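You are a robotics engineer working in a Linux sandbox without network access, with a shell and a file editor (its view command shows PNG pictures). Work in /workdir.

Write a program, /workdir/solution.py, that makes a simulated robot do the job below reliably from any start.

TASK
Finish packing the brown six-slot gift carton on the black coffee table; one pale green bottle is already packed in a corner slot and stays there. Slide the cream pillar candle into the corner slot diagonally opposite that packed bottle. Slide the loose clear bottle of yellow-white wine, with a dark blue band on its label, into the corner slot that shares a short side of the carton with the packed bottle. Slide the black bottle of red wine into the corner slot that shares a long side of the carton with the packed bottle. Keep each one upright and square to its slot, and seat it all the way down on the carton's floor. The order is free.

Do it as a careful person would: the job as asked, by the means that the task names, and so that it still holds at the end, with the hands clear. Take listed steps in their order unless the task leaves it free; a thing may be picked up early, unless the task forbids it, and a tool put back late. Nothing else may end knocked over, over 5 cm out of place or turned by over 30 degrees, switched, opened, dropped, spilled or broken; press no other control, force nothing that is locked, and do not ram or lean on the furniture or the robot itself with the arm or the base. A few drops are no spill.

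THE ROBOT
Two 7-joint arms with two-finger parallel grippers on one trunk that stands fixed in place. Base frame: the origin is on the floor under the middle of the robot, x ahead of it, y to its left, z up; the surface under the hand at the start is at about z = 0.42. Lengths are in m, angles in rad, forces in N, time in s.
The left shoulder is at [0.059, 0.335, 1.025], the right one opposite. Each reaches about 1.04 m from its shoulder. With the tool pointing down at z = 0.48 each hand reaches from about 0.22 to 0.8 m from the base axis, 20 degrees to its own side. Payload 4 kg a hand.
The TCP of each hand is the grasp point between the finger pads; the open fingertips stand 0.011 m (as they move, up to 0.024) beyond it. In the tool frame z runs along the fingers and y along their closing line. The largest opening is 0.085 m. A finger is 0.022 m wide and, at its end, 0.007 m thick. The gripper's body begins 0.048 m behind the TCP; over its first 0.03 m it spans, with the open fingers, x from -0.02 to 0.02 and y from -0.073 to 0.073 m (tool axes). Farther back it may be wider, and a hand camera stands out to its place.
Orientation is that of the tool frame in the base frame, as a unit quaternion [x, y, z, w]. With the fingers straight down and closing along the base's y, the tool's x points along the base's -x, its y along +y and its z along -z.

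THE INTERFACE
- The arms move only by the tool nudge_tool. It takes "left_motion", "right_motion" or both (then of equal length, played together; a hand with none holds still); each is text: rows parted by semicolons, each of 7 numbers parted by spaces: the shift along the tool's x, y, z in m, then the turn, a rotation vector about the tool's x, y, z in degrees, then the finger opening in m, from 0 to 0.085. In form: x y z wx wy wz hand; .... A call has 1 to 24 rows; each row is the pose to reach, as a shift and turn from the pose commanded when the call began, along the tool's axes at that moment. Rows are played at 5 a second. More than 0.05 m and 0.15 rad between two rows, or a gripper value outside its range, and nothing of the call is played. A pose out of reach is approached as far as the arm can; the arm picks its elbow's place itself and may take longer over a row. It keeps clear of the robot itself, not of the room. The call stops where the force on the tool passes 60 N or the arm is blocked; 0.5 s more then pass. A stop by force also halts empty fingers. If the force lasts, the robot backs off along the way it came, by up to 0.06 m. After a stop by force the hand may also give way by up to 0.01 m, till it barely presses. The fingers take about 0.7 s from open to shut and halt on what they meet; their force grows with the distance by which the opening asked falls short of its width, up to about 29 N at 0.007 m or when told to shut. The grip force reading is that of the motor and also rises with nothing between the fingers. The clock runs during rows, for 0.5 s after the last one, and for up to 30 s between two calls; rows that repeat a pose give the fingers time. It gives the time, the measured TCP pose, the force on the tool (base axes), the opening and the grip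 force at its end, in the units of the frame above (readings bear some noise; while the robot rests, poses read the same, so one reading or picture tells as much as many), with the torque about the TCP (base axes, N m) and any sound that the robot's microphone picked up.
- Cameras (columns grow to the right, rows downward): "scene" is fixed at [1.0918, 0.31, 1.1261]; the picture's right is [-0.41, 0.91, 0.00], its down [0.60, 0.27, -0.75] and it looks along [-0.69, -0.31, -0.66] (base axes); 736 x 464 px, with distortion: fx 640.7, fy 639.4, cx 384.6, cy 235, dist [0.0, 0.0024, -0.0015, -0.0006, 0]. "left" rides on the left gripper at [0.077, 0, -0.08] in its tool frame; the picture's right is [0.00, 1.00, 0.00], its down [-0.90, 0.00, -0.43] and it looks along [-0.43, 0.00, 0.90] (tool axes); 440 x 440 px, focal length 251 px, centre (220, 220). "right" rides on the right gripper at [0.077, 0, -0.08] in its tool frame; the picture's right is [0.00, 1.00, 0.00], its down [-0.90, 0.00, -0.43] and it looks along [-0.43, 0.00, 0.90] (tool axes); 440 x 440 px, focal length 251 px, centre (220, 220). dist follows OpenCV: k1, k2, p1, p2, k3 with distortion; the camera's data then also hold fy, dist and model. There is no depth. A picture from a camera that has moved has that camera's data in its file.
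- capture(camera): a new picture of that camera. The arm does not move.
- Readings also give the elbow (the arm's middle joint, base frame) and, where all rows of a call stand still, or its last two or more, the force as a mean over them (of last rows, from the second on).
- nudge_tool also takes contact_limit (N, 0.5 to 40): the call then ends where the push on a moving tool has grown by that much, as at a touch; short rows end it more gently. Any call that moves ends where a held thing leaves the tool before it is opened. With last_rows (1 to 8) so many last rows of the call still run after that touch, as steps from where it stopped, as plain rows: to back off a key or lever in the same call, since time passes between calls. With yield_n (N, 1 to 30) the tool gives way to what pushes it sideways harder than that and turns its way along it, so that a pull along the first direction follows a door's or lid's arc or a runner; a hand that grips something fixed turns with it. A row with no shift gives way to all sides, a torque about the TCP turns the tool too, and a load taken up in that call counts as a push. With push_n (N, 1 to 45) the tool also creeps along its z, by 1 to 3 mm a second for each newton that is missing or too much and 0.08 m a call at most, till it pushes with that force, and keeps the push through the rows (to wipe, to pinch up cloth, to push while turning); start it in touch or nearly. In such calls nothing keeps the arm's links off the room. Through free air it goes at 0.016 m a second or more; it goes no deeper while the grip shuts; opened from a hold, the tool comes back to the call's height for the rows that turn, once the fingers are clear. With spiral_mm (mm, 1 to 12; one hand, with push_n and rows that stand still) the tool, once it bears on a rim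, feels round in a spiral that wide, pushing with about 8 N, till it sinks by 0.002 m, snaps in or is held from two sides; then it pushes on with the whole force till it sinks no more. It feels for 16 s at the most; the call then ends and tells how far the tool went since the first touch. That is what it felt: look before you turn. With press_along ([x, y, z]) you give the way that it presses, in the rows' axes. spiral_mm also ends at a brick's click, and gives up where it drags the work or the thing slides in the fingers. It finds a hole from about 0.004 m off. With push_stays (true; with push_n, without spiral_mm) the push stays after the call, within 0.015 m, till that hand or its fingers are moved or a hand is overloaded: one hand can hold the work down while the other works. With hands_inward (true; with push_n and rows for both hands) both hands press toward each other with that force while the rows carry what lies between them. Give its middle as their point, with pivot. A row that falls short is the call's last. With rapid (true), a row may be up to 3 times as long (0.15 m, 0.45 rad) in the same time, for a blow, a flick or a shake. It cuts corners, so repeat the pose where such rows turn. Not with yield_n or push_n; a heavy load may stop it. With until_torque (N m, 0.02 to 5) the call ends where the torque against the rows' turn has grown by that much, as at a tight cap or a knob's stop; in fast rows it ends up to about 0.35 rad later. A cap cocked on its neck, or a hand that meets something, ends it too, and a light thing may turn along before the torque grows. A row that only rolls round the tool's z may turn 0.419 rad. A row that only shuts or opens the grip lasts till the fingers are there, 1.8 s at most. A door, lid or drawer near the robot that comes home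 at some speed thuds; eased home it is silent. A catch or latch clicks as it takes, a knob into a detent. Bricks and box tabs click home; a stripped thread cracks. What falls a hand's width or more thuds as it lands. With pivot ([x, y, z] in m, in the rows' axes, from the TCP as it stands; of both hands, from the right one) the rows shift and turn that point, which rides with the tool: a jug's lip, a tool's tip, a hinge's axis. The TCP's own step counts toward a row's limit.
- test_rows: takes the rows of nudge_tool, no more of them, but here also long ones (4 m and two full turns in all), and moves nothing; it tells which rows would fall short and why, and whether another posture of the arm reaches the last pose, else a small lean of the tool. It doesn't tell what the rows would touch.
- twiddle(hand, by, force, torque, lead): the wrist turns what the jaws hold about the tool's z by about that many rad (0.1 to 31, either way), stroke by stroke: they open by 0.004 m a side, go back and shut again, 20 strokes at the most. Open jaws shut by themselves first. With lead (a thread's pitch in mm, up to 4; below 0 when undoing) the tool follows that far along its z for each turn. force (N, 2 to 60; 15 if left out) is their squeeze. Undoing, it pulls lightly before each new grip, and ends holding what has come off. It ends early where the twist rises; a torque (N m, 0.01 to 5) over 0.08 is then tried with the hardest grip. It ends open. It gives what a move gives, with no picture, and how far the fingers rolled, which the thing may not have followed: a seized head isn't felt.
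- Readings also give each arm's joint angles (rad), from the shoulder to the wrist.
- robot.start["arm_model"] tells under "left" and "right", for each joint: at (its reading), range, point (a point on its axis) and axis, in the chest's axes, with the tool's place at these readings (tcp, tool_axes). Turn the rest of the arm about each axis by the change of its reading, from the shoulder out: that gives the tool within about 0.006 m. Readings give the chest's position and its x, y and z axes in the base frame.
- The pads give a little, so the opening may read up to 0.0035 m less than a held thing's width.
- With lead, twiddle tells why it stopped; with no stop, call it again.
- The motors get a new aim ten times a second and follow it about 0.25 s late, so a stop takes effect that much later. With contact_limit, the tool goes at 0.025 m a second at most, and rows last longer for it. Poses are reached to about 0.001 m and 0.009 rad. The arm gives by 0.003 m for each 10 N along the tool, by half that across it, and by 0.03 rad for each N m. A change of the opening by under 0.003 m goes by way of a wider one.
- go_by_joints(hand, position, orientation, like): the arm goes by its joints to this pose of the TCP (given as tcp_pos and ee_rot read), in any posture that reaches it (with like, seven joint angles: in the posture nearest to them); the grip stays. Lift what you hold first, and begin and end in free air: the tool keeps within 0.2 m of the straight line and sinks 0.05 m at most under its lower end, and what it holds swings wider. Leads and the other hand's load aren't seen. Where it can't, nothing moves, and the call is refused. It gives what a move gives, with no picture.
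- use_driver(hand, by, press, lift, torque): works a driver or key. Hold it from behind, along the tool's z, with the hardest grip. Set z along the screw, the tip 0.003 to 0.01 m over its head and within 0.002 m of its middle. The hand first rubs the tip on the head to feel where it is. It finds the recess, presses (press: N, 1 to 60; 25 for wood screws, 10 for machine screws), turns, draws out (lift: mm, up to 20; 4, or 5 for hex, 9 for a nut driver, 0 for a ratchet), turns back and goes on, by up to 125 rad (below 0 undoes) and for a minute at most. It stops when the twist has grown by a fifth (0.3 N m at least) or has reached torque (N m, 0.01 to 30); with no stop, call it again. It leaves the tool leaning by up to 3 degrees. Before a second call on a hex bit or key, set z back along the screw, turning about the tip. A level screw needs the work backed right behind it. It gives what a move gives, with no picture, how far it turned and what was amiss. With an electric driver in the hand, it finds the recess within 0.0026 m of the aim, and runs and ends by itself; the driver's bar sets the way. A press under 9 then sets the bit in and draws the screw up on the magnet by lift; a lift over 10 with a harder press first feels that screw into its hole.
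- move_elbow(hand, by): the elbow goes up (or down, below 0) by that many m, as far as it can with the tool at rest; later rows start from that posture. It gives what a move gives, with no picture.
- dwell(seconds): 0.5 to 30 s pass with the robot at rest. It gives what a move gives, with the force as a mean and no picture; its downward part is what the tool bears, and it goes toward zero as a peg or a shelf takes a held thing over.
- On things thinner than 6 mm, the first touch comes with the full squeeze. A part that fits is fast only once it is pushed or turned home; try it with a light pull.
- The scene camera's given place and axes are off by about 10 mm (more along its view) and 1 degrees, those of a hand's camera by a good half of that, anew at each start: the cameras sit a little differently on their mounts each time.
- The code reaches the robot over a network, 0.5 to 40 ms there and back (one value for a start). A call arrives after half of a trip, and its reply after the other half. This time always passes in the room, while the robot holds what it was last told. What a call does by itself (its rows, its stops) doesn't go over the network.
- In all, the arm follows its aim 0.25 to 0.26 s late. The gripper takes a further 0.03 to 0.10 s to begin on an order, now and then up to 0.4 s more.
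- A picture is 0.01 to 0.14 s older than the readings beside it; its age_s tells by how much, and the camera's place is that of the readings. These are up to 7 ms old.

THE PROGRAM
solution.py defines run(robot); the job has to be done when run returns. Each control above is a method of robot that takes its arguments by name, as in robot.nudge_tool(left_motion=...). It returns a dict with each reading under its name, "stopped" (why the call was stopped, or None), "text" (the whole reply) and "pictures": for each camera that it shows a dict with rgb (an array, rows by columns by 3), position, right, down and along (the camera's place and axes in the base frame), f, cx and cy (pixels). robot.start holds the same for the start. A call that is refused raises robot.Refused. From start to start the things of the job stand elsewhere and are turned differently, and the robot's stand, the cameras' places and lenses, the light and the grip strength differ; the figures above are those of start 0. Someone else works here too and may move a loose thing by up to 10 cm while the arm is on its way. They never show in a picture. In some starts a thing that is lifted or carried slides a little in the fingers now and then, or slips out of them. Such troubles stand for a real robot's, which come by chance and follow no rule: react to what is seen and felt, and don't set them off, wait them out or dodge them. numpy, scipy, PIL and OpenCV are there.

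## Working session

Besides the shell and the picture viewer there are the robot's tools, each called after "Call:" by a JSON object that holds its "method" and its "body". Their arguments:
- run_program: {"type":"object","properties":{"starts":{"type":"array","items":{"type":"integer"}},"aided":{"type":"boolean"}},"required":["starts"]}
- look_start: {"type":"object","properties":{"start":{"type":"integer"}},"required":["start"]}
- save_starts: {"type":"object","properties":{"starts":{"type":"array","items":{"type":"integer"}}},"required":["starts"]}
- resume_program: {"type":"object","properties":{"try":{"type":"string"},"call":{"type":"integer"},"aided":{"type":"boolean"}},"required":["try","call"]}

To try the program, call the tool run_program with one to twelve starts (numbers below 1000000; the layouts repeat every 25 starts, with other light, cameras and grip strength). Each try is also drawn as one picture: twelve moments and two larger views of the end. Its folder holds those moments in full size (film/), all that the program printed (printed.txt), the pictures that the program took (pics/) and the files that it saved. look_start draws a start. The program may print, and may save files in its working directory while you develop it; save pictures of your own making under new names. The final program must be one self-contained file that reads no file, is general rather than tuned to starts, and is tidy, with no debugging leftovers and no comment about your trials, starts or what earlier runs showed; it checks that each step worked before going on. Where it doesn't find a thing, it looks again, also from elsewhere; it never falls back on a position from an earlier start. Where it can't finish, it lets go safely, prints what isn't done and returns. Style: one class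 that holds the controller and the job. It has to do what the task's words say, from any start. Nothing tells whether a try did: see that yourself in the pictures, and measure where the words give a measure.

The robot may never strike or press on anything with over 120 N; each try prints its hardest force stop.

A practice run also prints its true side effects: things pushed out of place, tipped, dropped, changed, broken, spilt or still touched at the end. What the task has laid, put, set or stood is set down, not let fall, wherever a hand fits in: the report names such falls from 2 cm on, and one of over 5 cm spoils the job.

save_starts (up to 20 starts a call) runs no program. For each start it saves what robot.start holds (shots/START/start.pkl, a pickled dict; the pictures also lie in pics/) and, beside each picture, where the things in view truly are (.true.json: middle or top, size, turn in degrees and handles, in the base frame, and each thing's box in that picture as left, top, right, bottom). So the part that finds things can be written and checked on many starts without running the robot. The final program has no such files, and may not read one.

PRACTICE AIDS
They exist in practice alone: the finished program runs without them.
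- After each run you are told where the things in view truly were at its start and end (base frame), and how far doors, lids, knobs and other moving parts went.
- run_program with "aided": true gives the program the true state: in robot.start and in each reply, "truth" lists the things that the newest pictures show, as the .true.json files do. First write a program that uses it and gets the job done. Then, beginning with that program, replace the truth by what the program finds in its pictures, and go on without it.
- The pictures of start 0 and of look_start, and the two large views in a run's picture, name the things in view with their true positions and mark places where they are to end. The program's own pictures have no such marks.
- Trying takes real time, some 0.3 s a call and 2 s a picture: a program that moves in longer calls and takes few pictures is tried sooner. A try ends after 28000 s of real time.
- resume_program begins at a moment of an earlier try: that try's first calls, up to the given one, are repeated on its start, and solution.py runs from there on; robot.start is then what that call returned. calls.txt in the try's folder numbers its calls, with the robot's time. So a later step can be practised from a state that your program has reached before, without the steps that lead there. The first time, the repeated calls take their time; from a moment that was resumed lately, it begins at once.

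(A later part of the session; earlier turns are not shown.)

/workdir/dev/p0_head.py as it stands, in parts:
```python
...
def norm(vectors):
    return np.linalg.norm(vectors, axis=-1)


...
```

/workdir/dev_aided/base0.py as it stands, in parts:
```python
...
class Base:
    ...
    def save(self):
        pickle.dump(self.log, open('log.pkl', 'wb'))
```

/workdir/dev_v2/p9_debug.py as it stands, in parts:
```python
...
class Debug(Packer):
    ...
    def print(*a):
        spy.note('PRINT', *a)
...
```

Call:
{"method": "run_program", "body": {"starts": [15,16,17,18,19]}}

```text
start 15: the program ran to its end; ended at 372 s after 207 calls; force stops 0; side effects: none; picture: runs/018_start15/film.png
truly, at the start (base frame, m): pillar candle middle [0.591, 0.065, 0.507], turned -139.0 degrees; white wine bottle middle [0.765, 0.286, 0.568], turned 121.0 degrees; red wine bottle middle [0.455, 0.277, 0.565], turned -109.0 degrees; party carton sixth slot top [0.542, -0.092, 0.424], turned 90.0 degrees; white wine bottle middle [0.542, -0.284, 0.572], turned 90.0 degrees; party carton middle [0.59, -0.188, 0.5], turned 90.0 degrees
truly, at the end (base frame, m): pillar candle middle [0.637, -0.091, 0.511], turned -131.0 degrees; white wine bottle middle [0.639, -0.285, 0.572], turned -29.0 degrees; red wine bottle middle [0.545, -0.09, 0.569], turned -93.0 degrees
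The pillar candle stands in its slot.
The white wine bottle stands in its slot.
The red wine bottle stands in its slot.

start 16: the program ran to its end; ended at 514 s after 298 calls; force stops 0; side effects: none; picture: runs/018_start16/film.png
truly, at the start (base frame, m): pillar candle middle [0.554, 0.202, 0.507], turned -108.0 degrees; white wine bottle middle [0.723, 0.284, 0.568], turned -49.0 degrees; red wine bottle middle [0.469, 0.021, 0.565], turned -77.0 degrees; party carton sixth slot top [0.492, -0.097, 0.424], turned 90.0 degrees; white wine bottle middle [0.492, -0.289, 0.572], turned 90.0 degrees; party carton middle [0.54, -0.193, 0.5], turned 90.0 degrees
truly, at the end (base frame, m): pillar candle middle [0.588, -0.097, 0.511], turned -143.0 degrees; white wine bottle middle [0.583, -0.288, 0.572], turned -149.0 degrees; red wine bottle middle [0.492, -0.097, 0.569], turned -89.0 degrees
Trouble: the white wine bottle is not in the fingers.
Trouble: the white wine bottle has slid by 37 mm.
The pillar candle stands in its slot.
The white wine bottle stands in its slot.
The red wine bottle stands in its slot.

start 17: the program ran to its end; ended at 380 s after 208 calls; force stops 0; side effects: none; picture: runs/018_start17/film.png
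truly, at the start (base frame, m): pillar candle middle [0.659, 0.037, 0.507], turned -26.0 degrees; white wine bottle middle [0.781, 0.071, 0.568], turned 104.0 degrees; red wine bottle middle [0.617, 0.229, 0.565], turned -2.0 degrees; white wine bottle middle [0.542, -0.278, 0.572], turned 90.0 degrees; party carton middle [0.59, -0.182, 0.5], turned 90.0 degrees; guest book middle [0.71, -0.497, 0.437], turned 90.0 degrees
truly, at the end (base frame, m): pillar candle middle [0.639, -0.085, 0.511], turned -4.0 degrees; white wine bottle middle [0.639, -0.277, 0.572], turned 42.0 degrees; red wine bottle middle [0.542, -0.085, 0.569], turned -3.0 degrees
The pillar candle stands in its slot.
The white wine bottle stands in its slot.
The red wine bottle stands in its slot.

start 18: the program ran to its end; ended at 354 s after 203 calls; force stops 0; side effects: none; picture: runs/018_start18/film.png
truly, at the start (base frame, m): pillar candle middle [0.437, 0.16, 0.507], turned -106.0 degrees; white wine bottle middle [0.598, 0.226, 0.568], turned -120.0 degrees; red wine bottle middle [0.315, 0.218, 0.565], turned 160.0 degrees; white wine bottle middle [0.492, -0.149, 0.572], turned 90.0 degrees; party carton middle [0.54, -0.053, 0.5], turned 90.0 degrees; guest book middle [0.66, -0.368, 0.437], turned 90.0 degrees
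truly, at the end (base frame, m): pillar candle middle [0.59, 0.043, 0.511], turned -164.0 degrees; white wine bottle middle [0.589, -0.15, 0.572], turned -174.0 degrees; red wine bottle middle [0.493, 0.043, 0.569], turned 137.0 degrees
The pillar candle stands in its slot.
The white wine bottle stands in its slot.
The red wine bottle stands in its slot.

start 19: the program ran to its end; ended at 358 s after 205 calls; force stops 0; side effects: none; picture: runs/018_start19/film.png
truly, at the start (base frame, m): pillar candle middle [0.423, 0.014, 0.507], turned 172.0 degrees; white wine bottle middle [0.739, 0.161, 0.568], turned -57.0 degrees; red wine bottle middle [0.404, 0.16, 0.565], turned -172.0 degrees; white wine bottle middle [0.542, -0.177, 0.572], turned 90.0 degrees; party carton middle [0.59, -0.081, 0.5], turned 90.0 degrees
truly, at the end (base frame, m): pillar candle middle [0.638, 0.015, 0.511], turned -158.0 degrees; white wine bottle middle [0.639, -0.178, 0.572], turned -157.0 degrees; red wine bottle middle [0.543, 0.015, 0.569], turned -179.0 degrees
The pillar candle stands in its slot.
The white wine bottle stands in its slot.
The red wine bottle stands in its slot.
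```

View /workdir/runs/018_start16/film.png

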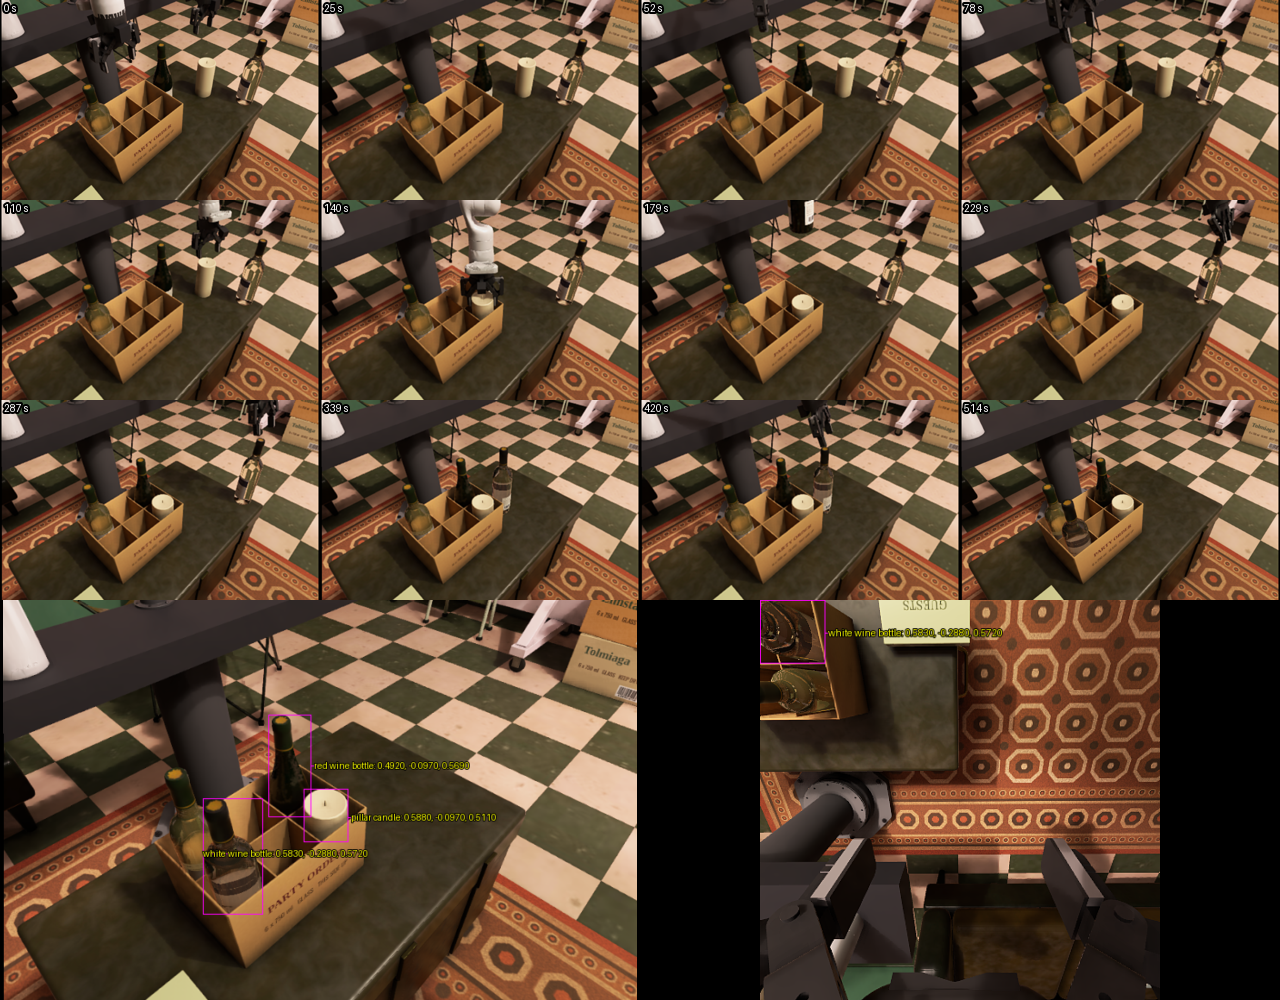

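View /workdir/runs/018_start18/film.png

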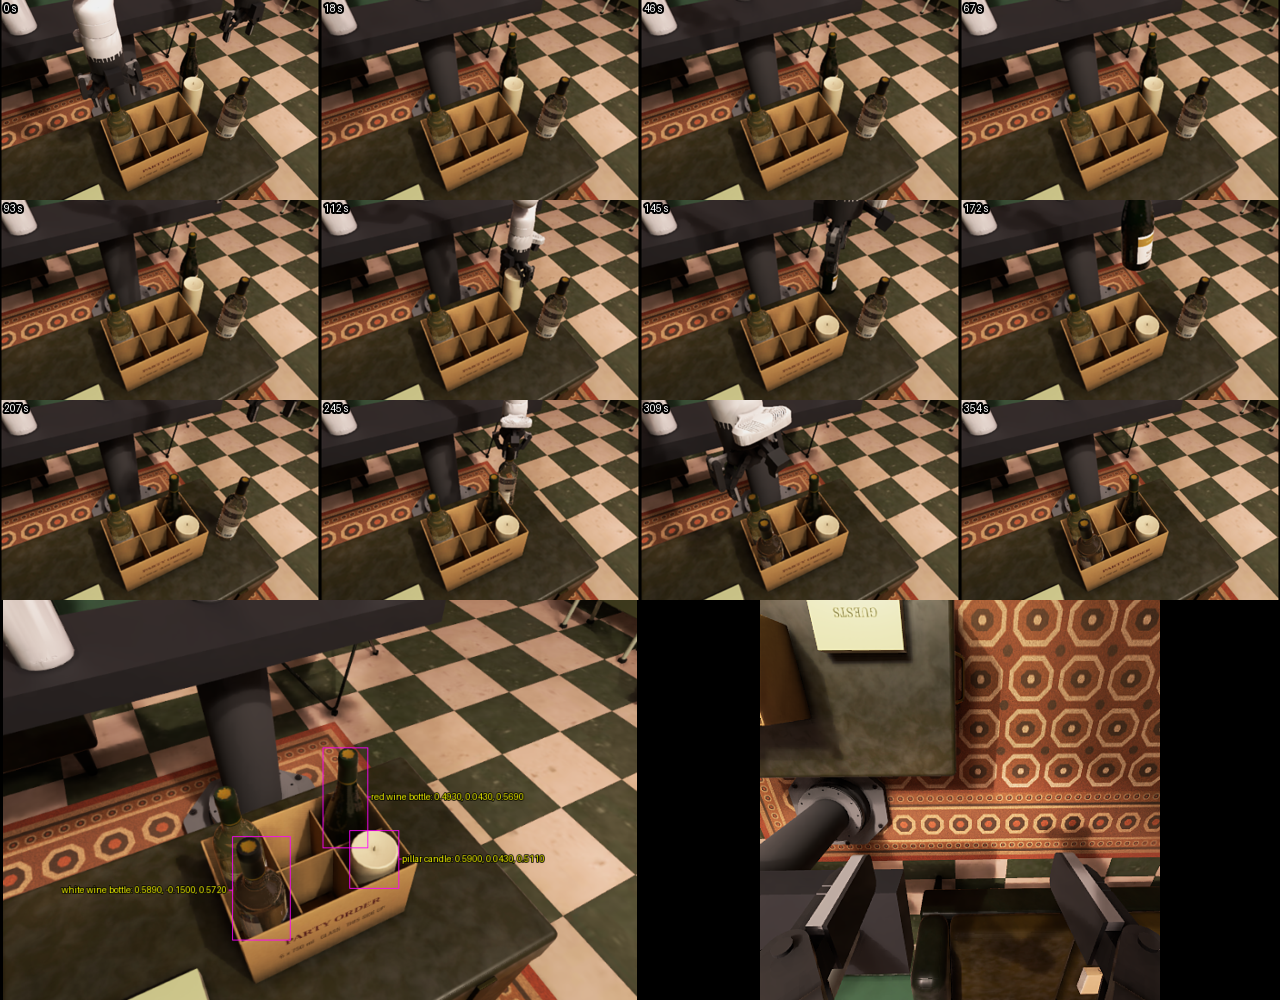

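Call:
{"method": "run_program", "body": {"starts": [20,21,22,23,24,2]}}

```text
start 20: the program ran to its end; ended at 382 s after 207 calls; force stops 0; side effects: none; picture: runs/019_start20/film.png
truly, at the start (base frame, m): pillar candle middle [0.576, 0.155, 0.507], turned 138.0 degrees; white wine bottle middle [0.76, 0.012, 0.568], turned -165.0 degrees; red wine bottle middle [0.415, 0.202, 0.565], turned -41.0 degrees; white wine bottle middle [0.542, -0.185, 0.572], turned 90.0 degrees; party carton middle [0.59, -0.089, 0.5], turned 90.0 degrees; guest book middle [0.71, -0.404, 0.437], turned 90.0 degrees
truly, at the end (base frame, m): pillar candle middle [0.637, 0.008, 0.511], turned 122.0 degrees; white wine bottle middle [0.638, -0.184, 0.572], turned 48.0 degrees; red wine bottle middle [0.543, 0.007, 0.569], turned -54.0 degrees
The pillar candle stands in its slot.
The white wine bottle stands in its slot.
The red wine bottle stands in its slot.

start 21: the program ran to its end; ended at 358 s after 206 calls; force stops 0; side effects: none; picture: runs/019_start21/film.png
truly, at the start (base frame, m): pillar candle middle [0.368, -0.134, 0.507], turned -10.0 degrees; white wine bottle middle [0.757, 0.243, 0.568], turned 94.0 degrees; red wine bottle middle [0.373, 0.001, 0.565], turned -26.0 degrees; white wine bottle middle [0.492, -0.266, 0.572], turned 90.0 degrees; party carton middle [0.54, -0.17, 0.5], turned 90.0 degrees; guest book middle [0.66, -0.485, 0.437], turned 90.0 degrees
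truly, at the end (base frame, m): pillar candle middle [0.589, -0.075, 0.511], turned 16.0 degrees; white wine bottle middle [0.59, -0.267, 0.572], turned -5.0 degrees; red wine bottle middle [0.493, -0.073, 0.569], turned -45.0 degrees
The pillar candle stands in its slot.
The white wine bottle stands in its slot.
The red wine bottle stands in its slot.

start 22: the program ran to its end; ended at 449 s after 255 calls; force stops 0; side effects: none; picture: runs/019_start22/film.png
truly, at the start (base frame, m): pillar candle middle [0.475, 0.144, 0.507], turned 75.0 degrees; white wine bottle middle [0.849, 0.216, 0.568], turned -4.0 degrees; red wine bottle middle [0.467, -0.025, 0.565], turned 36.0 degrees; white wine bottle middle [0.637, -0.206, 0.572], turned 90.0 degrees; party carton middle [0.685, -0.11, 0.5], turned 90.0 degrees
truly, at the end (base frame, m): pillar candle middle [0.732, -0.015, 0.511], turned 131.0 degrees; white wine bottle middle [0.733, -0.207, 0.572], turned 32.0 degrees; red wine bottle middle [0.635, -0.017, 0.569], turned -4.0 degrees
Trouble: the hand does not bear the red wine bottle.
The pillar candle stands in its slot.
The white wine bottle stands in its slot.
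The red wine bottle stands in its slot.

start 23: the program ran to its end; ended at 376 s after 209 calls; force stops 0; side effects: none; picture: runs/019_start23/film.png
truly, at the start (base frame, m): pillar candle middle [0.517, 0.261, 0.507], turned 22.0 degrees; white wine bottle middle [0.794, 0.148, 0.568], turned 157.0 degrees; red wine bottle middle [0.374, 0.147, 0.565], turned -150.0 degrees; white wine bottle middle [0.542, -0.175, 0.572], turned 90.0 degrees; party carton middle [0.59, -0.079, 0.5], turned 90.0 degrees
truly, at the end (base frame, m): pillar candle middle [0.637, 0.017, 0.511], turned -14.0 degrees; white wine bottle middle [0.638, -0.174, 0.572], turned 0.0 degrees; red wine bottle middle [0.543, 0.017, 0.569], turned -152.0 degrees
The pillar candle stands in its slot.
The white wine bottle stands in its slot.
The red wine bottle stands in its slot.

start 24: the program ran to its end; ended at 306 s after 175 calls; force stops 0; side effects: none; picture: runs/019_start24/film.png
truly, at the start (base frame, m): pillar candle middle [0.421, 0.103, 0.507], turned 51.0 degrees; white wine bottle middle [0.654, 0.271, 0.568], turned -121.0 degrees; red wine bottle middle [0.423, 0.224, 0.565], turned 170.0 degrees; white wine bottle middle [0.542, -0.08, 0.572], turned 90.0 degrees; party carton middle [0.59, 0.016, 0.5], turned 90.0 degrees; guest book middle [0.71, -0.299, 0.437], turned 90.0 degrees
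truly, at the end (base frame, m): pillar candle middle [0.637, 0.112, 0.511], turned 38.0 degrees; white wine bottle middle [0.642, -0.081, 0.572], turned -110.0 degrees; red wine bottle middle [0.54, 0.112, 0.569], turned 163.0 degrees
The pillar candle stands in its slot.
The white wine bottle stands in its slot.
The red wine bottle stands in its slot.

start 2: the simulator could not run this start; take another
```

```bash
cd /workdir; python3 - <<'EOF'
import numpy as np, glob
from PIL import Image, ImageDraw
data = {
15:((0.59,-0.188),(0.637,-0.091,0.511),(0.639,-0.285,0.572),(0.545,-0.09,0.569)),
16:((0.54,-0.193),(0.588,-0.097,0.511),(0.583,-0.288,0.572),(0.492,-0.097,0.569)),
17:((0.59,-0.182),(0.639,-0.085,0.511),(0.639,-0.277,0.572),(0.542,-0.085,0.569)),
18:((0.54,-0.053),(0.59,0.043,0.511),(0.589,-0.15,0.572),(0.493,0.043,0.569)),
19:((0.59,-0.081),(0.638,0.015,0.511),(0.639,-0.178,0.572),(0.543,0.015,0.569)),
20:((0.59,-0.089),(0.637,0.008,0.511),(0.638,-0.184,0.572),(0.543,0.007,0.569)),
21:((0.54,-0.17),(0.589,-0.075,0.511),(0.59,-0.267,0.572),(0.493,-0.073,0.569)),
22:((0.685,-0.11),(0.732,-0.015,0.511),(0.733,-0.207,0.572),(0.635,-0.017,0.569)),
23:((0.59,-0.079),(0.637,0.017,0.511),(0.638,-0.174,0.572),(0.543,0.017,0.569)),
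24:((0.59,0.016),(0.637,0.112,0.511),(0.642,-0.081,0.572),(0.54,0.112,0.569)),
}
for s,(c,ca,w,r) in data.items():
    c=np.array(c)
    print(s,[round(1000*np.linalg.norm(np.array(p[:2])-c-o),1) for p,o in ((ca,(0.048,0.096)),(w,(0.048,-0.096)),(r,(-0.048,0.096)))], ca[2],w[2],r[2])
sheet=Image.new("RGB",(4*480,2*300))
for i,s in enumerate((15,17,19,20,21,22,23,24)):
    im=Image.open(glob.glob(f"runs/01[89]_start{s}/film.png")[0]).crop((0,600,640,1000)).resize((480,300))
    ImageDraw.Draw(im).text((5,5),f"start {s}",fill=(0,255,255))
    sheet.paste(im,((i%4)*480,(i//4)*300))
sheet.save("pics/final_ends.png")
EOF
ls runs/019_start22; grep -n "" runs/019_start22/calls.txt | sed -n 88,135p | cut -c1-220
```

```text
15 [np.float64(1.4), np.float64(1.4), np.float64(3.6)] 0.511 0.572 0.569
16 [np.float64(0.0), np.float64(5.1), np.float64(0.0)] 0.511 0.572 0.569
17 [np.float64(1.4), np.float64(1.4), np.float64(1.0)] 0.511 0.572 0.569
18 [np.float64(2.0), np.float64(1.4), np.float64(1.0)] 0.511 0.572 0.569
19 [np.float64(0.0), np.float64(1.4), np.float64(1.0)] 0.511 0.572 0.569
20 [np.float64(1.4), np.float64(1.0), np.float64(1.0)] 0.511 0.572 0.569
21 [np.float64(1.4), np.float64(2.2), np.float64(1.4)] 0.511 0.572 0.569
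22 [np.float64(1.4), np.float64(1.0), np.float64(3.6)] 0.511 0.572 0.569
23 [np.float64(1.0), np.float64(1.0), np.float64(1.0)] 0.511 0.572 0.569
24 [np.float64(1.0), np.float64(4.1), np.float64(2.0)] 0.511 0.572 0.569
calls.txt
film
film.png
pics
printed.txt
solution.py
88:88 160.1 s capture
89:89 160.3 s test_rows
90:90 162.2 s nudge_tool
91:91 163.2 s dwell
92:92 163.3 s capture
93:93 166.8 s nudge_tool
94:94 168.7 s nudge_tool
95:95 171.6 s nudge_tool
96:96 172.6 s dwell
97:97 173.6 s dwell
98:98 175.5 s nudge_tool
99:99 177.8 s nudge_tool
100:100 179.3 s nudge_tool
101:101 183.0 s nudge_tool
102:102 185.3 s nudge_tool
103:103 186.3 s dwell
104:104 186.4 s capture
105:105 188.7 s nudge_tool
106:106 189.7 s dwell
107:107 189.7 s capture
108:108 191.9 s nudge_tool
109:109 192.9 s dwell
110:110 192.9 s capture
111:111 195.1 s nudge_tool
112:112 196.1 s dwell
113:113 196.1 s capture
114:114 200.2 s nudge_tool
115:115 203.4 s nudge_tool
116:116 204.4 s dwell
117:117 204.4 s capture
118:118 206.7 s nudge_tool
119:119 207.8 s dwell
120:120 207.8 s capture
121:121 209.9 s nudge_tool
122:122 210.9 s dwell
123:123 210.9 s capture
124:124 213.1 s nudge_tool
125:125 214.1 s dwell
126:126 214.1 s capture
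127:127 224.8 s nudge_tool
128:128 227.7 s nudge_tool
129:129 228.7 s dwell
130:130 228.7 s capture
131:131 228.8 s test_rows
132:132 230.8 s nudge_tool
133:133 232.8 s move_elbow
134:134 234.2 s move_elbow
135:135 235.3 s dwell
```

View /workdir/runs/019_start22/film.png

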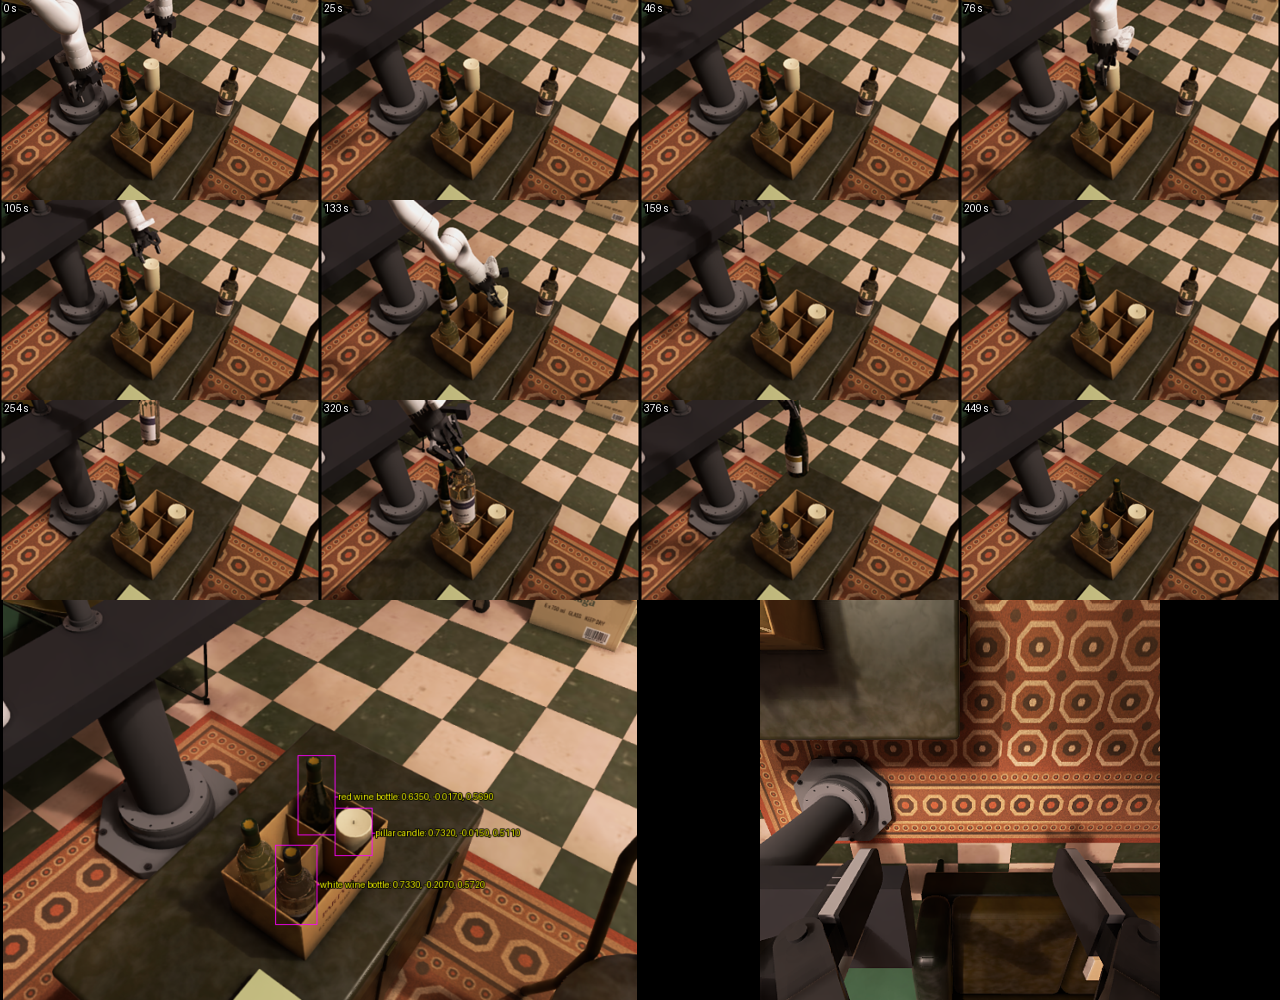

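View /workdir/pics/final_ends.png

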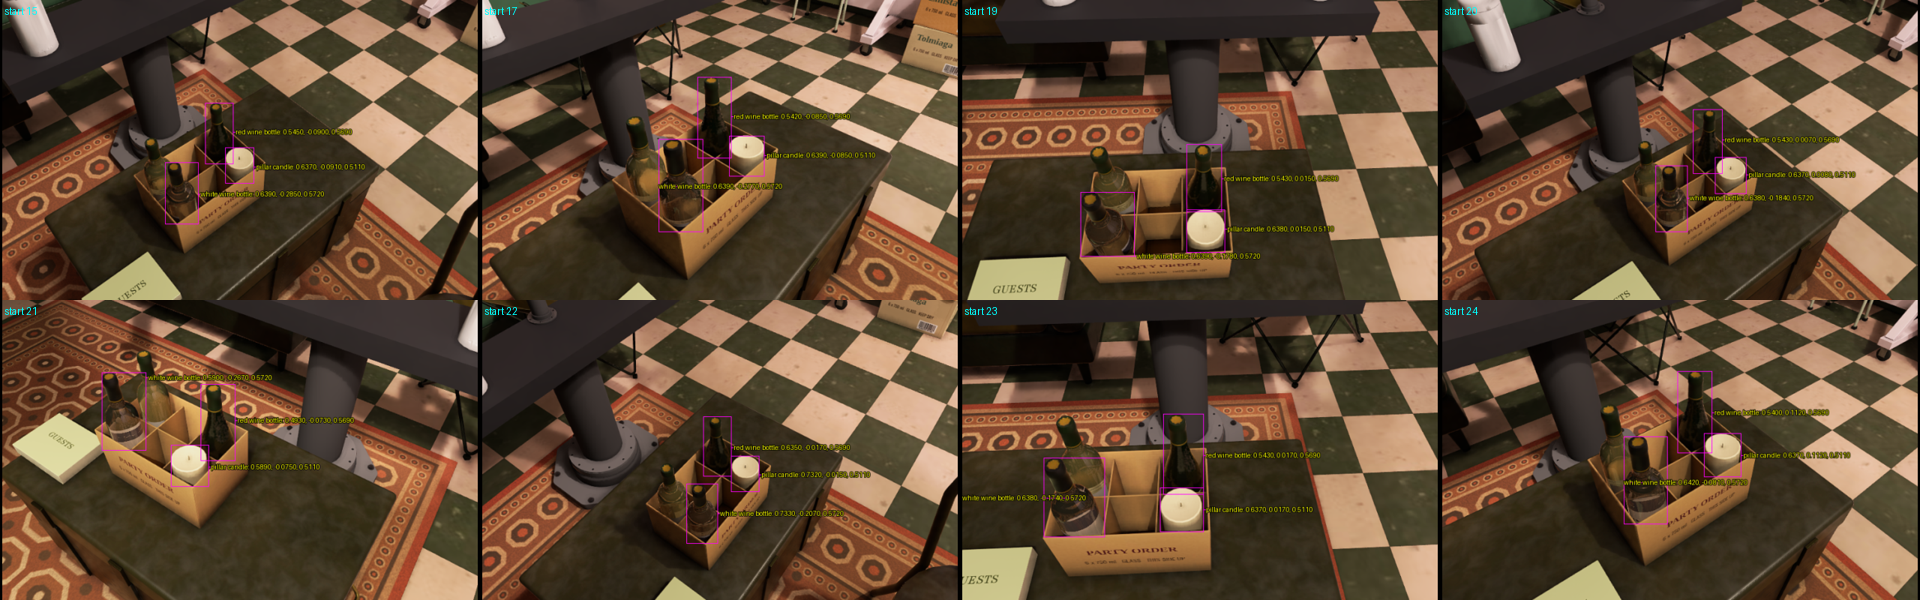

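```bash
cd /workdir; python3 - <<'EOF'
lines=[l.split() for l in open("runs/018_start16/calls.txt")]
idx=[i for i,l in enumerate(lines) if l[-1]=="test_rows"]
for i in idx:
    print(" | ".join(f"{l[1]} {l[3][:5]}" for l in lines[i:i+17]))
EOF
cat runs/018_start16/printed.txt; cmp solution.py runs/019_start22/solution.py && cmp solution.py runs/018_start15/solution.py && echo same
```

```text
101.3 test_ | 103.4 nudge | 108.5 nudge | 109.5 dwell | 109.5 captu | 112.9 nudge | 114.5 nudge | 116.7 nudge | 117.7 dwell | 118.7 dwell | 118.7 captu | 121.9 nudge | 122.9 dwell | 123.9 dwell | 123.9 captu | 127.2 nudge | 128.2 dwell
162.9 test_ | 164.9 nudge | 165.9 dwell | 165.9 captu | 169.7 nudge | 171.0 nudge | 173.9 nudge | 174.9 dwell | 175.9 dwell | 176.0 captu | 179.1 nudge | 180.1 dwell | 181.2 dwell | 181.2 captu | 183.1 nudge | 184.2 dwell | 184.2 captu
219.1 test_ | 221.0 nudge | 222.1 dwell | 222.1 captu | 225.6 nudge | 226.9 nudge | 229.1 nudge | 230.1 dwell | 231.6 nudge | 233.8 nudge | 235.3 nudge | 237.4 nudge | 240.3 nudge | 243.5 nudge | 244.5 dwell | 244.5 captu | 246.8 nudge
284.7 test_ | 286.6 nudge | 287.6 dwell | 287.7 captu | 291.2 nudge | 292.5 nudge | 295.4 nudge | 296.5 dwell | 297.5 dwell | 297.5 captu | 300.8 nudge | 301.8 dwell | 302.8 dwell | 302.9 captu | 306.6 nudge | 307.6 dwell | 307.6 captu
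344.9 test_ | 346.8 nudge | 347.9 dwell | 347.9 captu | 351.4 nudge | 352.8 nudge | 354.9 nudge | 355.9 dwell | 356.9 dwell | 356.9 captu | 358.0 dwell | 359.5 nudge | 360.4 nudge | 361.4 dwell | 363.8 nudge | 366.1 nudge | 367.6 nudge
417.0 test_ | 418.9 nudge | 420.0 dwell | 420.0 captu | 423.5 nudge | 424.9 nudge | 427.8 nudge | 428.8 dwell | 429.8 dwell | 429.8 captu | 433.1 nudge | 434.1 dwell | 435.1 dwell | 435.2 captu | 438.5 nudge | 439.5 dwell | 439.6 captu
Trouble: the white wine bottle is not in the fingers.
Trouble: the white wine bottle has slid by 37 mm.
The pillar candle stands in its slot.
The white wine bottle stands in its slot.
The red wine bottle stands in its slot.
same
```

Call:
{"method": "run_program", "body": {"starts": [314152,271822,161816,141421,573217,223623,700105,848408,912311,455513,620019,388824]}}

```text
start 314152: the program ran to its end; ended at 387 s after 211 calls; force stops 0; side effects: none; picture: runs/020_start314152/film.png
truly, at the start (base frame, m): pillar candle middle [0.683, 0.222, 0.507], turned -161.0 degrees; white wine bottle middle [0.773, 0.064, 0.568], turned -103.0 degrees; red wine bottle middle [0.383, 0.155, 0.565], turned -90.0 degrees; white wine bottle middle [0.508, -0.206, 0.572], turned 90.0 degrees; party carton middle [0.556, -0.11, 0.5], turned 90.0 degrees; guest book middle [0.676, -0.425, 0.437], turned 90.0 degrees
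truly, at the end (base frame, m): pillar candle middle [0.604, -0.013, 0.511], turned 164.0 degrees; white wine bottle middle [0.605, -0.206, 0.572], turned 107.0 degrees; red wine bottle middle [0.508, -0.014, 0.569], turned -111.0 degrees
The pillar candle stands in its slot.
The white wine bottle stands in its slot.
The red wine bottle stands in its slot.

start 271822: the program ran to its end; ended at 399 s after 214 calls; force stops 0; side effects: none; picture: runs/020_start271822/film.png
truly, at the start (base frame, m): pillar candle middle [0.475, 0.144, 0.507], turned 75.0 degrees; white wine bottle middle [0.849, 0.216, 0.568], turned -4.0 degrees; red wine bottle middle [0.467, -0.025, 0.565], turned 36.0 degrees; white wine bottle middle [0.637, -0.206, 0.572], turned 90.0 degrees; party carton middle [0.685, -0.11, 0.5], turned 90.0 degrees
truly, at the end (base frame, m): pillar candle middle [0.733, -0.015, 0.511], turned 131.0 degrees; white wine bottle middle [0.736, -0.205, 0.572], turned -126.0 degrees; red wine bottle middle [0.639, -0.013, 0.569], turned 108.0 degrees
The pillar candle stands in its slot.
The white wine bottle stands in its slot.
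The red wine bottle stands in its slot.

start 161816: the program ran to its end; ended at 442 s after 257 calls; force stops 0; side effects: none; picture: runs/020_start161816/film.png
truly, at the start (base frame, m): pillar candle middle [0.554, 0.202, 0.507], turned -108.0 degrees; white wine bottle middle [0.723, 0.284, 0.568], turned -49.0 degrees; red wine bottle middle [0.469, 0.021, 0.565], turned -77.0 degrees; party carton sixth slot top [0.492, -0.097, 0.424], turned 90.0 degrees; white wine bottle middle [0.492, -0.289, 0.572], turned 90.0 degrees; party carton middle [0.54, -0.193, 0.5], turned 90.0 degrees
truly, at the end (base frame, m): pillar candle middle [0.587, -0.098, 0.511], turned -141.0 degrees; white wine bottle middle [0.585, -0.29, 0.572], turned -142.0 degrees; red wine bottle middle [0.493, -0.097, 0.569], turned -95.0 degrees
Trouble: the red wine bottle has slid by 21 mm.
The pillar candle stands in its slot.
The white wine bottle stands in its slot.
The red wine bottle stands in its slot.

start 141421: the program ran to its end; ended at 361 s after 206 calls; force stops 0; side effects: none; picture: runs/020_start141421/film.png
truly, at the start (base frame, m): pillar candle middle [0.368, -0.134, 0.507], turned -10.0 degrees; white wine bottle middle [0.757, 0.243, 0.568], turned 94.0 degrees; red wine bottle middle [0.373, 0.001, 0.565], turned -26.0 degrees; white wine bottle middle [0.492, -0.266, 0.572], turned 90.0 degrees; party carton middle [0.54, -0.17, 0.5], turned 90.0 degrees; guest book middle [0.66, -0.485, 0.437], turned 90.0 degrees
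truly, at the end (base frame, m): pillar candle middle [0.589, -0.074, 0.511], turned 12.0 degrees; white wine bottle middle [0.589, -0.266, 0.572], turned -5.0 degrees; red wine bottle middle [0.492, -0.074, 0.569], turned -41.0 degrees
The pillar candle stands in its slot.
The white wine bottle stands in its slot.
The red wine bottle stands in its slot.

start 573217: the program ran to its end; ended at 389 s after 210 calls; force stops 0; side effects: none; picture: runs/020_start573217/film.png
truly, at the start (base frame, m): pillar candle middle [0.659, 0.037, 0.507], turned -26.0 degrees; white wine bottle middle [0.781, 0.071, 0.568], turned 104.0 degrees; red wine bottle middle [0.617, 0.229, 0.565], turned -2.0 degrees; white wine bottle middle [0.542, -0.278, 0.572], turned 90.0 degrees; party carton middle [0.59, -0.182, 0.5], turned 90.0 degrees; guest book middle [0.71, -0.497, 0.437], turned 90.0 degrees
truly, at the end (base frame, m): pillar candle middle [0.637, -0.085, 0.511], turned -5.0 degrees; white wine bottle middle [0.64, -0.277, 0.572], turned 42.0 degrees; red wine bottle middle [0.544, -0.086, 0.569], turned -62.0 degrees
The pillar candle stands in its slot.
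The white wine bottle stands in its slot.
The red wine bottle stands in its slot.

start 223623: the program ran to its end; ended at 385 s after 210 calls; force stops 0; side effects: none; picture: runs/020_start223623/film.png
truly, at the start (base frame, m): pillar candle middle [0.517, 0.261, 0.507], turned 22.0 degrees; white wine bottle middle [0.794, 0.148, 0.568], turned 157.0 degrees; red wine bottle middle [0.374, 0.147, 0.565], turned -150.0 degrees; white wine bottle middle [0.538, -0.172, 0.573], turned 91.0 degrees; party carton middle [0.59, -0.079, 0.5], turned 90.0 degrees; guest book middle [0.71, -0.394, 0.437], turned 90.0 degrees
truly, at the end (base frame, m): pillar candle middle [0.638, 0.018, 0.511], turned -17.0 degrees; white wine bottle middle [0.639, -0.175, 0.572], turned -10.0 degrees; red wine bottle middle [0.543, 0.016, 0.569], turned -153.0 degrees
The pillar candle stands in its slot.
The white wine bottle stands in its slot.
The red wine bottle stands in its slot.

start 700105: the program ran to its end; ended at 370 s after 208 calls; force stops 0; side effects: none; picture: runs/020_start700105/film.png
truly, at the start (base frame, m): pillar candle middle [0.613, 0.098, 0.507], turned -150.0 degrees; white wine bottle middle [0.746, 0.256, 0.568], turned -161.0 degrees; red wine bottle middle [0.462, 0.287, 0.565], turned -162.0 degrees; party carton sixth slot top [0.542, -0.093, 0.424], turned 90.0 degrees; white wine bottle middle [0.542, -0.285, 0.572], turned 90.0 degrees; party carton middle [0.59, -0.189, 0.5], turned 90.0 degrees
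truly, at the end (base frame, m): pillar candle middle [0.638, -0.093, 0.511], turned -134.0 degrees; white wine bottle middle [0.639, -0.285, 0.572], turned 73.0 degrees; red wine bottle middle [0.542, -0.092, 0.569], turned -146.0 degrees
The pillar candle stands in its slot.
The white wine bottle stands in its slot.
The red wine bottle stands in its slot.

start 848408: the program ran to its end; ended at 492 s after 292 calls; force stops 0; side effects: none; picture: runs/020_start848408/film.png
truly, at the start (base frame, m): pillar candle middle [0.417, 0.001, 0.507], turned -101.0 degrees; white wine bottle middle [0.688, 0.175, 0.568], turned -61.0 degrees; red wine bottle middle [0.422, 0.186, 0.565], turned 22.0 degrees; party carton sixth slot top [0.542, 0.002, 0.424], turned 90.0 degrees; white wine bottle middle [0.542, -0.19, 0.572], turned 90.0 degrees; party carton middle [0.59, -0.094, 0.5], turned 90.0 degrees
truly, at the end (base frame, m): pillar candle middle [0.638, 0.001, 0.511], turned -75.0 degrees; white wine bottle middle [0.639, -0.189, 0.572], turned -127.0 degrees; red wine bottle middle [0.541, 0.003, 0.569], turned 13.0 degrees
Trouble: the red wine bottle has slid by 20 mm.
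Trouble: the hand does not bear the white wine bottle.
The pillar candle stands in its slot.
The white wine bottle stands in its slot.
The red wine bottle stands in its slot.

start 912311: the program ran to its end; ended at 530 s after 308 calls; force stops 0; side effects: none; picture: runs/020_start912311/film.png
truly, at the start (base frame, m): pillar candle middle [0.567, 0.1, 0.507], turned 160.0 degrees; white wine bottle middle [0.862, -0.135, 0.568], turned 95.0 degrees; red wine bottle middle [0.685, 0.13, 0.565], turned 4.0 degrees; white wine bottle middle [0.592, -0.31, 0.572], turned 90.0 degrees; party carton middle [0.64, -0.214, 0.5], turned 90.0 degrees
truly, at the end (base frame, m): pillar candle middle [0.688, -0.117, 0.511], turned -166.0 degrees; white wine bottle middle [0.687, -0.309, 0.572], turned 59.0 degrees; red wine bottle middle [0.593, -0.117, 0.569], turned 14.0 degrees
Trouble: the pillar candle has slid by 29 mm.
Trouble: the white wine bottle has slid by 42 mm.
The pillar candle stands in its slot.
The white wine bottle stands in its slot.
The red wine bottle stands in its slot.

start 455513: the program ran to its end; ended at 309 s after 173 calls; force stops 0; side effects: none; picture: runs/020_start455513/film.png
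truly, at the start (base frame, m): pillar candle middle [0.609, 0.323, 0.507], turned 46.0 degrees; white wine bottle middle [0.719, 0.177, 0.568], turned 110.0 degrees; party carton first slot top [0.588, -0.123, 0.424], turned 90.0 degrees; red wine bottle middle [0.354, 0.146, 0.565], turned -80.0 degrees; party carton sixth slot top [0.492, 0.069, 0.424], turned 90.0 degrees; white wine bottle middle [0.492, -0.123, 0.572], turned 90.0 degrees; party carton middle [0.54, -0.027, 0.5], turned 90.0 degrees; guest book middle [0.66, -0.342, 0.437], turned 90.0 degrees
truly, at the end (base frame, m): pillar candle middle [0.588, 0.07, 0.511], turned 2.0 degrees; white wine bottle middle [0.59, -0.125, 0.572], turned 113.0 degrees; red wine bottle middle [0.492, 0.07, 0.569], turned -79.0 degrees
The pillar candle stands in its slot.
The white wine bottle stands in its slot.
The red wine bottle stands in its slot.

start 620019: the program ran to its end; ended at 358 s after 204 calls; force stops 0; side effects: none; picture: runs/020_start620019/film.png
truly, at the start (base frame, m): pillar candle middle [0.423, 0.014, 0.507], turned 172.0 degrees; white wine bottle middle [0.739, 0.161, 0.568], turned -57.0 degrees; red wine bottle middle [0.404, 0.16, 0.565], turned -172.0 degrees; white wine bottle middle [0.542, -0.177, 0.572], turned 90.0 degrees; party carton middle [0.59, -0.081, 0.5], turned 90.0 degrees; guest book middle [0.71, -0.396, 0.437], turned 90.0 degrees
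truly, at the end (base frame, m): pillar candle middle [0.638, 0.015, 0.511], turned -157.0 degrees; white wine bottle middle [0.64, -0.175, 0.572], turned -158.0 degrees; red wine bottle middle [0.544, 0.014, 0.569], turned -179.0 degrees
The pillar candle stands in its slot.
The white wine bottle stands in its slot.
The red wine bottle stands in its slot.

start 388824: the program ran to its end; ended at 305 s after 174 calls; force stops 0; side effects: none; picture: runs/020_start388824/film.png
truly, at the start (base frame, m): pillar candle middle [0.421, 0.103, 0.507], turned 51.0 degrees; white wine bottle middle [0.654, 0.271, 0.568], turned -121.0 degrees; red wine bottle middle [0.423, 0.224, 0.565], turned 170.0 degrees; white wine bottle middle [0.542, -0.081, 0.572], turned 90.0 degrees; party carton middle [0.59, 0.016, 0.5], turned 90.0 degrees; guest book middle [0.71, -0.299, 0.437], turned 90.0 degrees
truly, at the end (base frame, m): pillar candle middle [0.638, 0.112, 0.511], turned 39.0 degrees; white wine bottle middle [0.642, -0.081, 0.572], turned -109.0 degrees; red wine bottle middle [0.542, 0.112, 0.569], turned 164.0 degrees
The pillar candle stands in its slot.
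The white wine bottle stands in its slot.
The red wine bottle stands in its slot.
```

```bash
cd /workdir; python3 - <<'EOF'
import numpy as np, glob
from PIL import Image, ImageDraw
data = {
314152:((0.556,-0.11),(0.604,-0.013,0.511),(0.605,-0.206,0.572),(0.508,-0.014,0.569)),
271822:((0.685,-0.11),(0.733,-0.015,0.511),(0.736,-0.205,0.572),(0.639,-0.013,0.569)),
161816:((0.54,-0.193),(0.587,-0.098,0.511),(0.585,-0.29,0.572),(0.493,-0.097,0.569)),
141421:((0.54,-0.17),(0.589,-0.074,0.511),(0.589,-0.266,0.572),(0.492,-0.074,0.569)),
573217:((0.59,-0.182),(0.637,-0.085,0.511),(0.64,-0.277,0.572),(0.544,-0.086,0.569)),
223623:((0.59,-0.079),(0.638,0.018,0.511),(0.639,-0.175,0.572),(0.543,0.016,0.569)),
700105:((0.59,-0.189),(0.638,-0.093,0.511),(0.639,-0.285,0.572),(0.542,-0.092,0.569)),
848408:((0.59,-0.094),(0.638,0.001,0.511),(0.639,-0.189,0.572),(0.541,0.003,0.569)),
912311:((0.64,-0.214),(0.688,-0.117,0.511),(0.687,-0.309,0.572),(0.593,-0.117,0.569)),
455513:((0.54,-0.027),(0.588,0.07,0.511),(0.59,-0.125,0.572),(0.492,0.07,0.569)),
620019:((0.59,-0.081),(0.638,0.015,0.511),(0.64,-0.175,0.572),(0.544,0.014,0.569)),
388824:((0.59,0.016),(0.638,0.112,0.511),(0.642,-0.081,0.572),(0.542,0.112,0.569)),
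}
sheet=Image.new("RGB",(4*480,3*300))
for i,(s,(c,ca,w,r)) in enumerate(data.items()):
    c=np.array(c)
    print(s,[float(round(1000*np.linalg.norm(np.array(p[:2])-c-o),1)) for p,o in ((ca,(0.048,0.096)),(w,(0.048,-0.096)),(r,(-0.048,0.096)))], ca[2],w[2],r[2])
    im=Image.open(f"runs/020_start{s}/film.png").crop((0,600,640,1000)).resize((480,300))
    ImageDraw.Draw(im).text((5,5),f"start {s}",fill=(0,255,255))
    sheet.paste(im,((i%4)*480,(i//4)*300))
sheet.save("pics/final_ends2.png")
for s in (161816,848408,912311):
    print(s)
    lines=[l.split() for l in open(f"runs/020_start{s}/calls.txt")]
    for i in [i for i,l in enumerate(lines) if l[-1]=="test_rows"]:
        print("  "+" ".join(f"{l[1]}{l[3][0]}" for l in lines[i:i+20]))
EOF
cmp solution.py runs/020_start388824/solution.py && echo same
```

```text
314152 [1.0, 1.0, 0.0] 0.511 0.572 0.569
271822 [1.0, 3.2, 2.2] 0.511 0.572 0.569
161816 [1.4, 3.2, 1.0] 0.511 0.572 0.569
141421 [1.0, 1.0, 0.0] 0.511 0.572 0.569
573217 [1.4, 2.2, 2.0] 0.511 0.572 0.569
223623 [1.0, 1.0, 1.4] 0.511 0.572 0.569
700105 [0.0, 1.0, 1.0] 0.511 0.572 0.569
848408 [1.0, 1.4, 1.4] 0.511 0.572 0.569
912311 [1.0, 1.4, 1.4] 0.511 0.572 0.569
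455513 [1.0, 2.8, 1.0] 0.511 0.572 0.569
620019 [0.0, 2.8, 2.2] 0.511 0.572 0.569
388824 [0.0, 4.1, 0.0] 0.511 0.572 0.569
161816
  100.6t 102.7n 107.8n 108.8d 108.8c 112.2n 113.8n 116.0n 117.0d 118.0d 118.1c 121.2n 122.3d 123.3d 123.3c 126.6n 127.6d 127.6c 130.0n 134.9n
  162.2t 164.1n 165.1d 165.2c 168.7n 170.5n 173.4n 174.4d 175.4d 175.5c 176.5d 178.7n 179.7n 180.7d 183.7n 186.0n 187.8n 190.3n 191.3d 191.4c
  236.8t 238.8n 239.8d 239.8c 243.4n 244.7n 246.8n 247.9d 248.9d 248.9c 252.1n 253.1d 254.2d 254.2c 256.3n 257.3d 257.3c 259.7n 264.6n 265.8n
  294.5t 296.5n 297.5d 297.5c 301.1n 302.4n 305.4n 306.4d 307.4d 307.4c 311.4n 312.4d 313.4d 313.4c 316.6n 317.6d 317.7c 320.7n 325.2n 329.7n
  352.4t 354.3n 355.3d 355.4c 358.9n 360.4n 363.4n 364.4d 365.4d 365.4c 368.6n 369.6d 370.6d 370.7c 374.2n 375.2d 375.2c 378.3n 383.3n 387.8n
848408
  96.1t 98.0n 100.9n 103.9n 104.9d 104.9c 108.2n 109.7n 111.8n 112.8d 113.8d 113.8c 117.0n 118.0d 119.0d 119.0c 121.7n 122.7d 122.7c 125.8n
  156.7t 158.7n 159.7d 159.7c 160.4n 164.1n 165.7n 167.8n 168.8d 169.8d 169.8c 170.9d 173.1n 174.0n 175.0d 176.6n 178.9n 180.6n 183.9n 187.0n
  227.0t 228.9n 229.9d 229.9c 233.4n 234.8n 236.9n 237.9d 238.9d 238.9c 242.1n 243.1d 244.1d 244.1c 246.8n 247.8d 247.8c 250.8n 255.8n 260.3n
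  276.2t 278.1n 279.1d 279.1c 279.9n 283.6n 284.9n 287.8n 288.9d 289.9d 289.9c 293.8n 294.8d 295.8d 295.8c 299.3n 300.3d 300.4c 302.6n 307.1n
  333.6t 336.3n 337.3d 337.3c 341.0n 342.4n 344.5n 345.5d 346.5d 347.8n 350.2n 352.4n 355.4n 356.4d 356.4c 358.9n 359.9d 359.9c 362.0n 363.0d
  400.3t 402.4n 403.4d 403.4c 406.9n 408.2n 411.1n 412.1d 413.2d 413.2c 416.3n 417.3d 418.3d 418.4c 423.1n 424.1d 424.1c 426.3n 431.4n 435.9n
912311
  93.7t 95.7n 98.7n 101.6n 102.6d 102.6c 105.9n 107.4n 109.5n 110.5d 111.5d 111.5c 112.5d 114.4n 115.3n 116.3d 118.2n 120.5n 122.6n 125.5n
  173.7t 175.8n 181.7n 182.7d 182.7c 186.1n 187.5n 189.6n 190.6d 191.7d 191.7c 194.8n 195.8d 196.8d 196.8c 199.6n 200.6d 200.6c 203.0n 207.9n
  231.6t 233.5n 235.2m 236.5m 237.7m 238.9m 239.9d 239.9c 243.6n 245.0n 247.9n 248.9d 249.9d 249.9c 253.2n 254.2d 255.3d 255.3c 259.4n 260.4d
  303.0t 304.9n 306.0d 306.0c 309.5n 310.8n 313.0n 314.0d 315.0d 315.0c 316.0d 317.5n 318.4n 319.4d 320.7n 322.9n 324.4n 327.1n 328.1d 328.1c
  371.1t 373.1n 374.1d 374.1c 377.6n 378.9n 381.8n 382.8d 383.8d 383.8c 387.1n 388.1d 389.2d 389.2c 393.5n 394.5d 394.5c 397.6n 402.5n 405.6n
  433.0t 434.9n 435.9d 435.9c 439.5n 440.8n 443.7n 444.7d 445.7d 445.7c 449.0n 450.0d 451.0d 451.0c 454.7n 455.8d 455.8c 458.0n 462.9n 467.5n
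same
```

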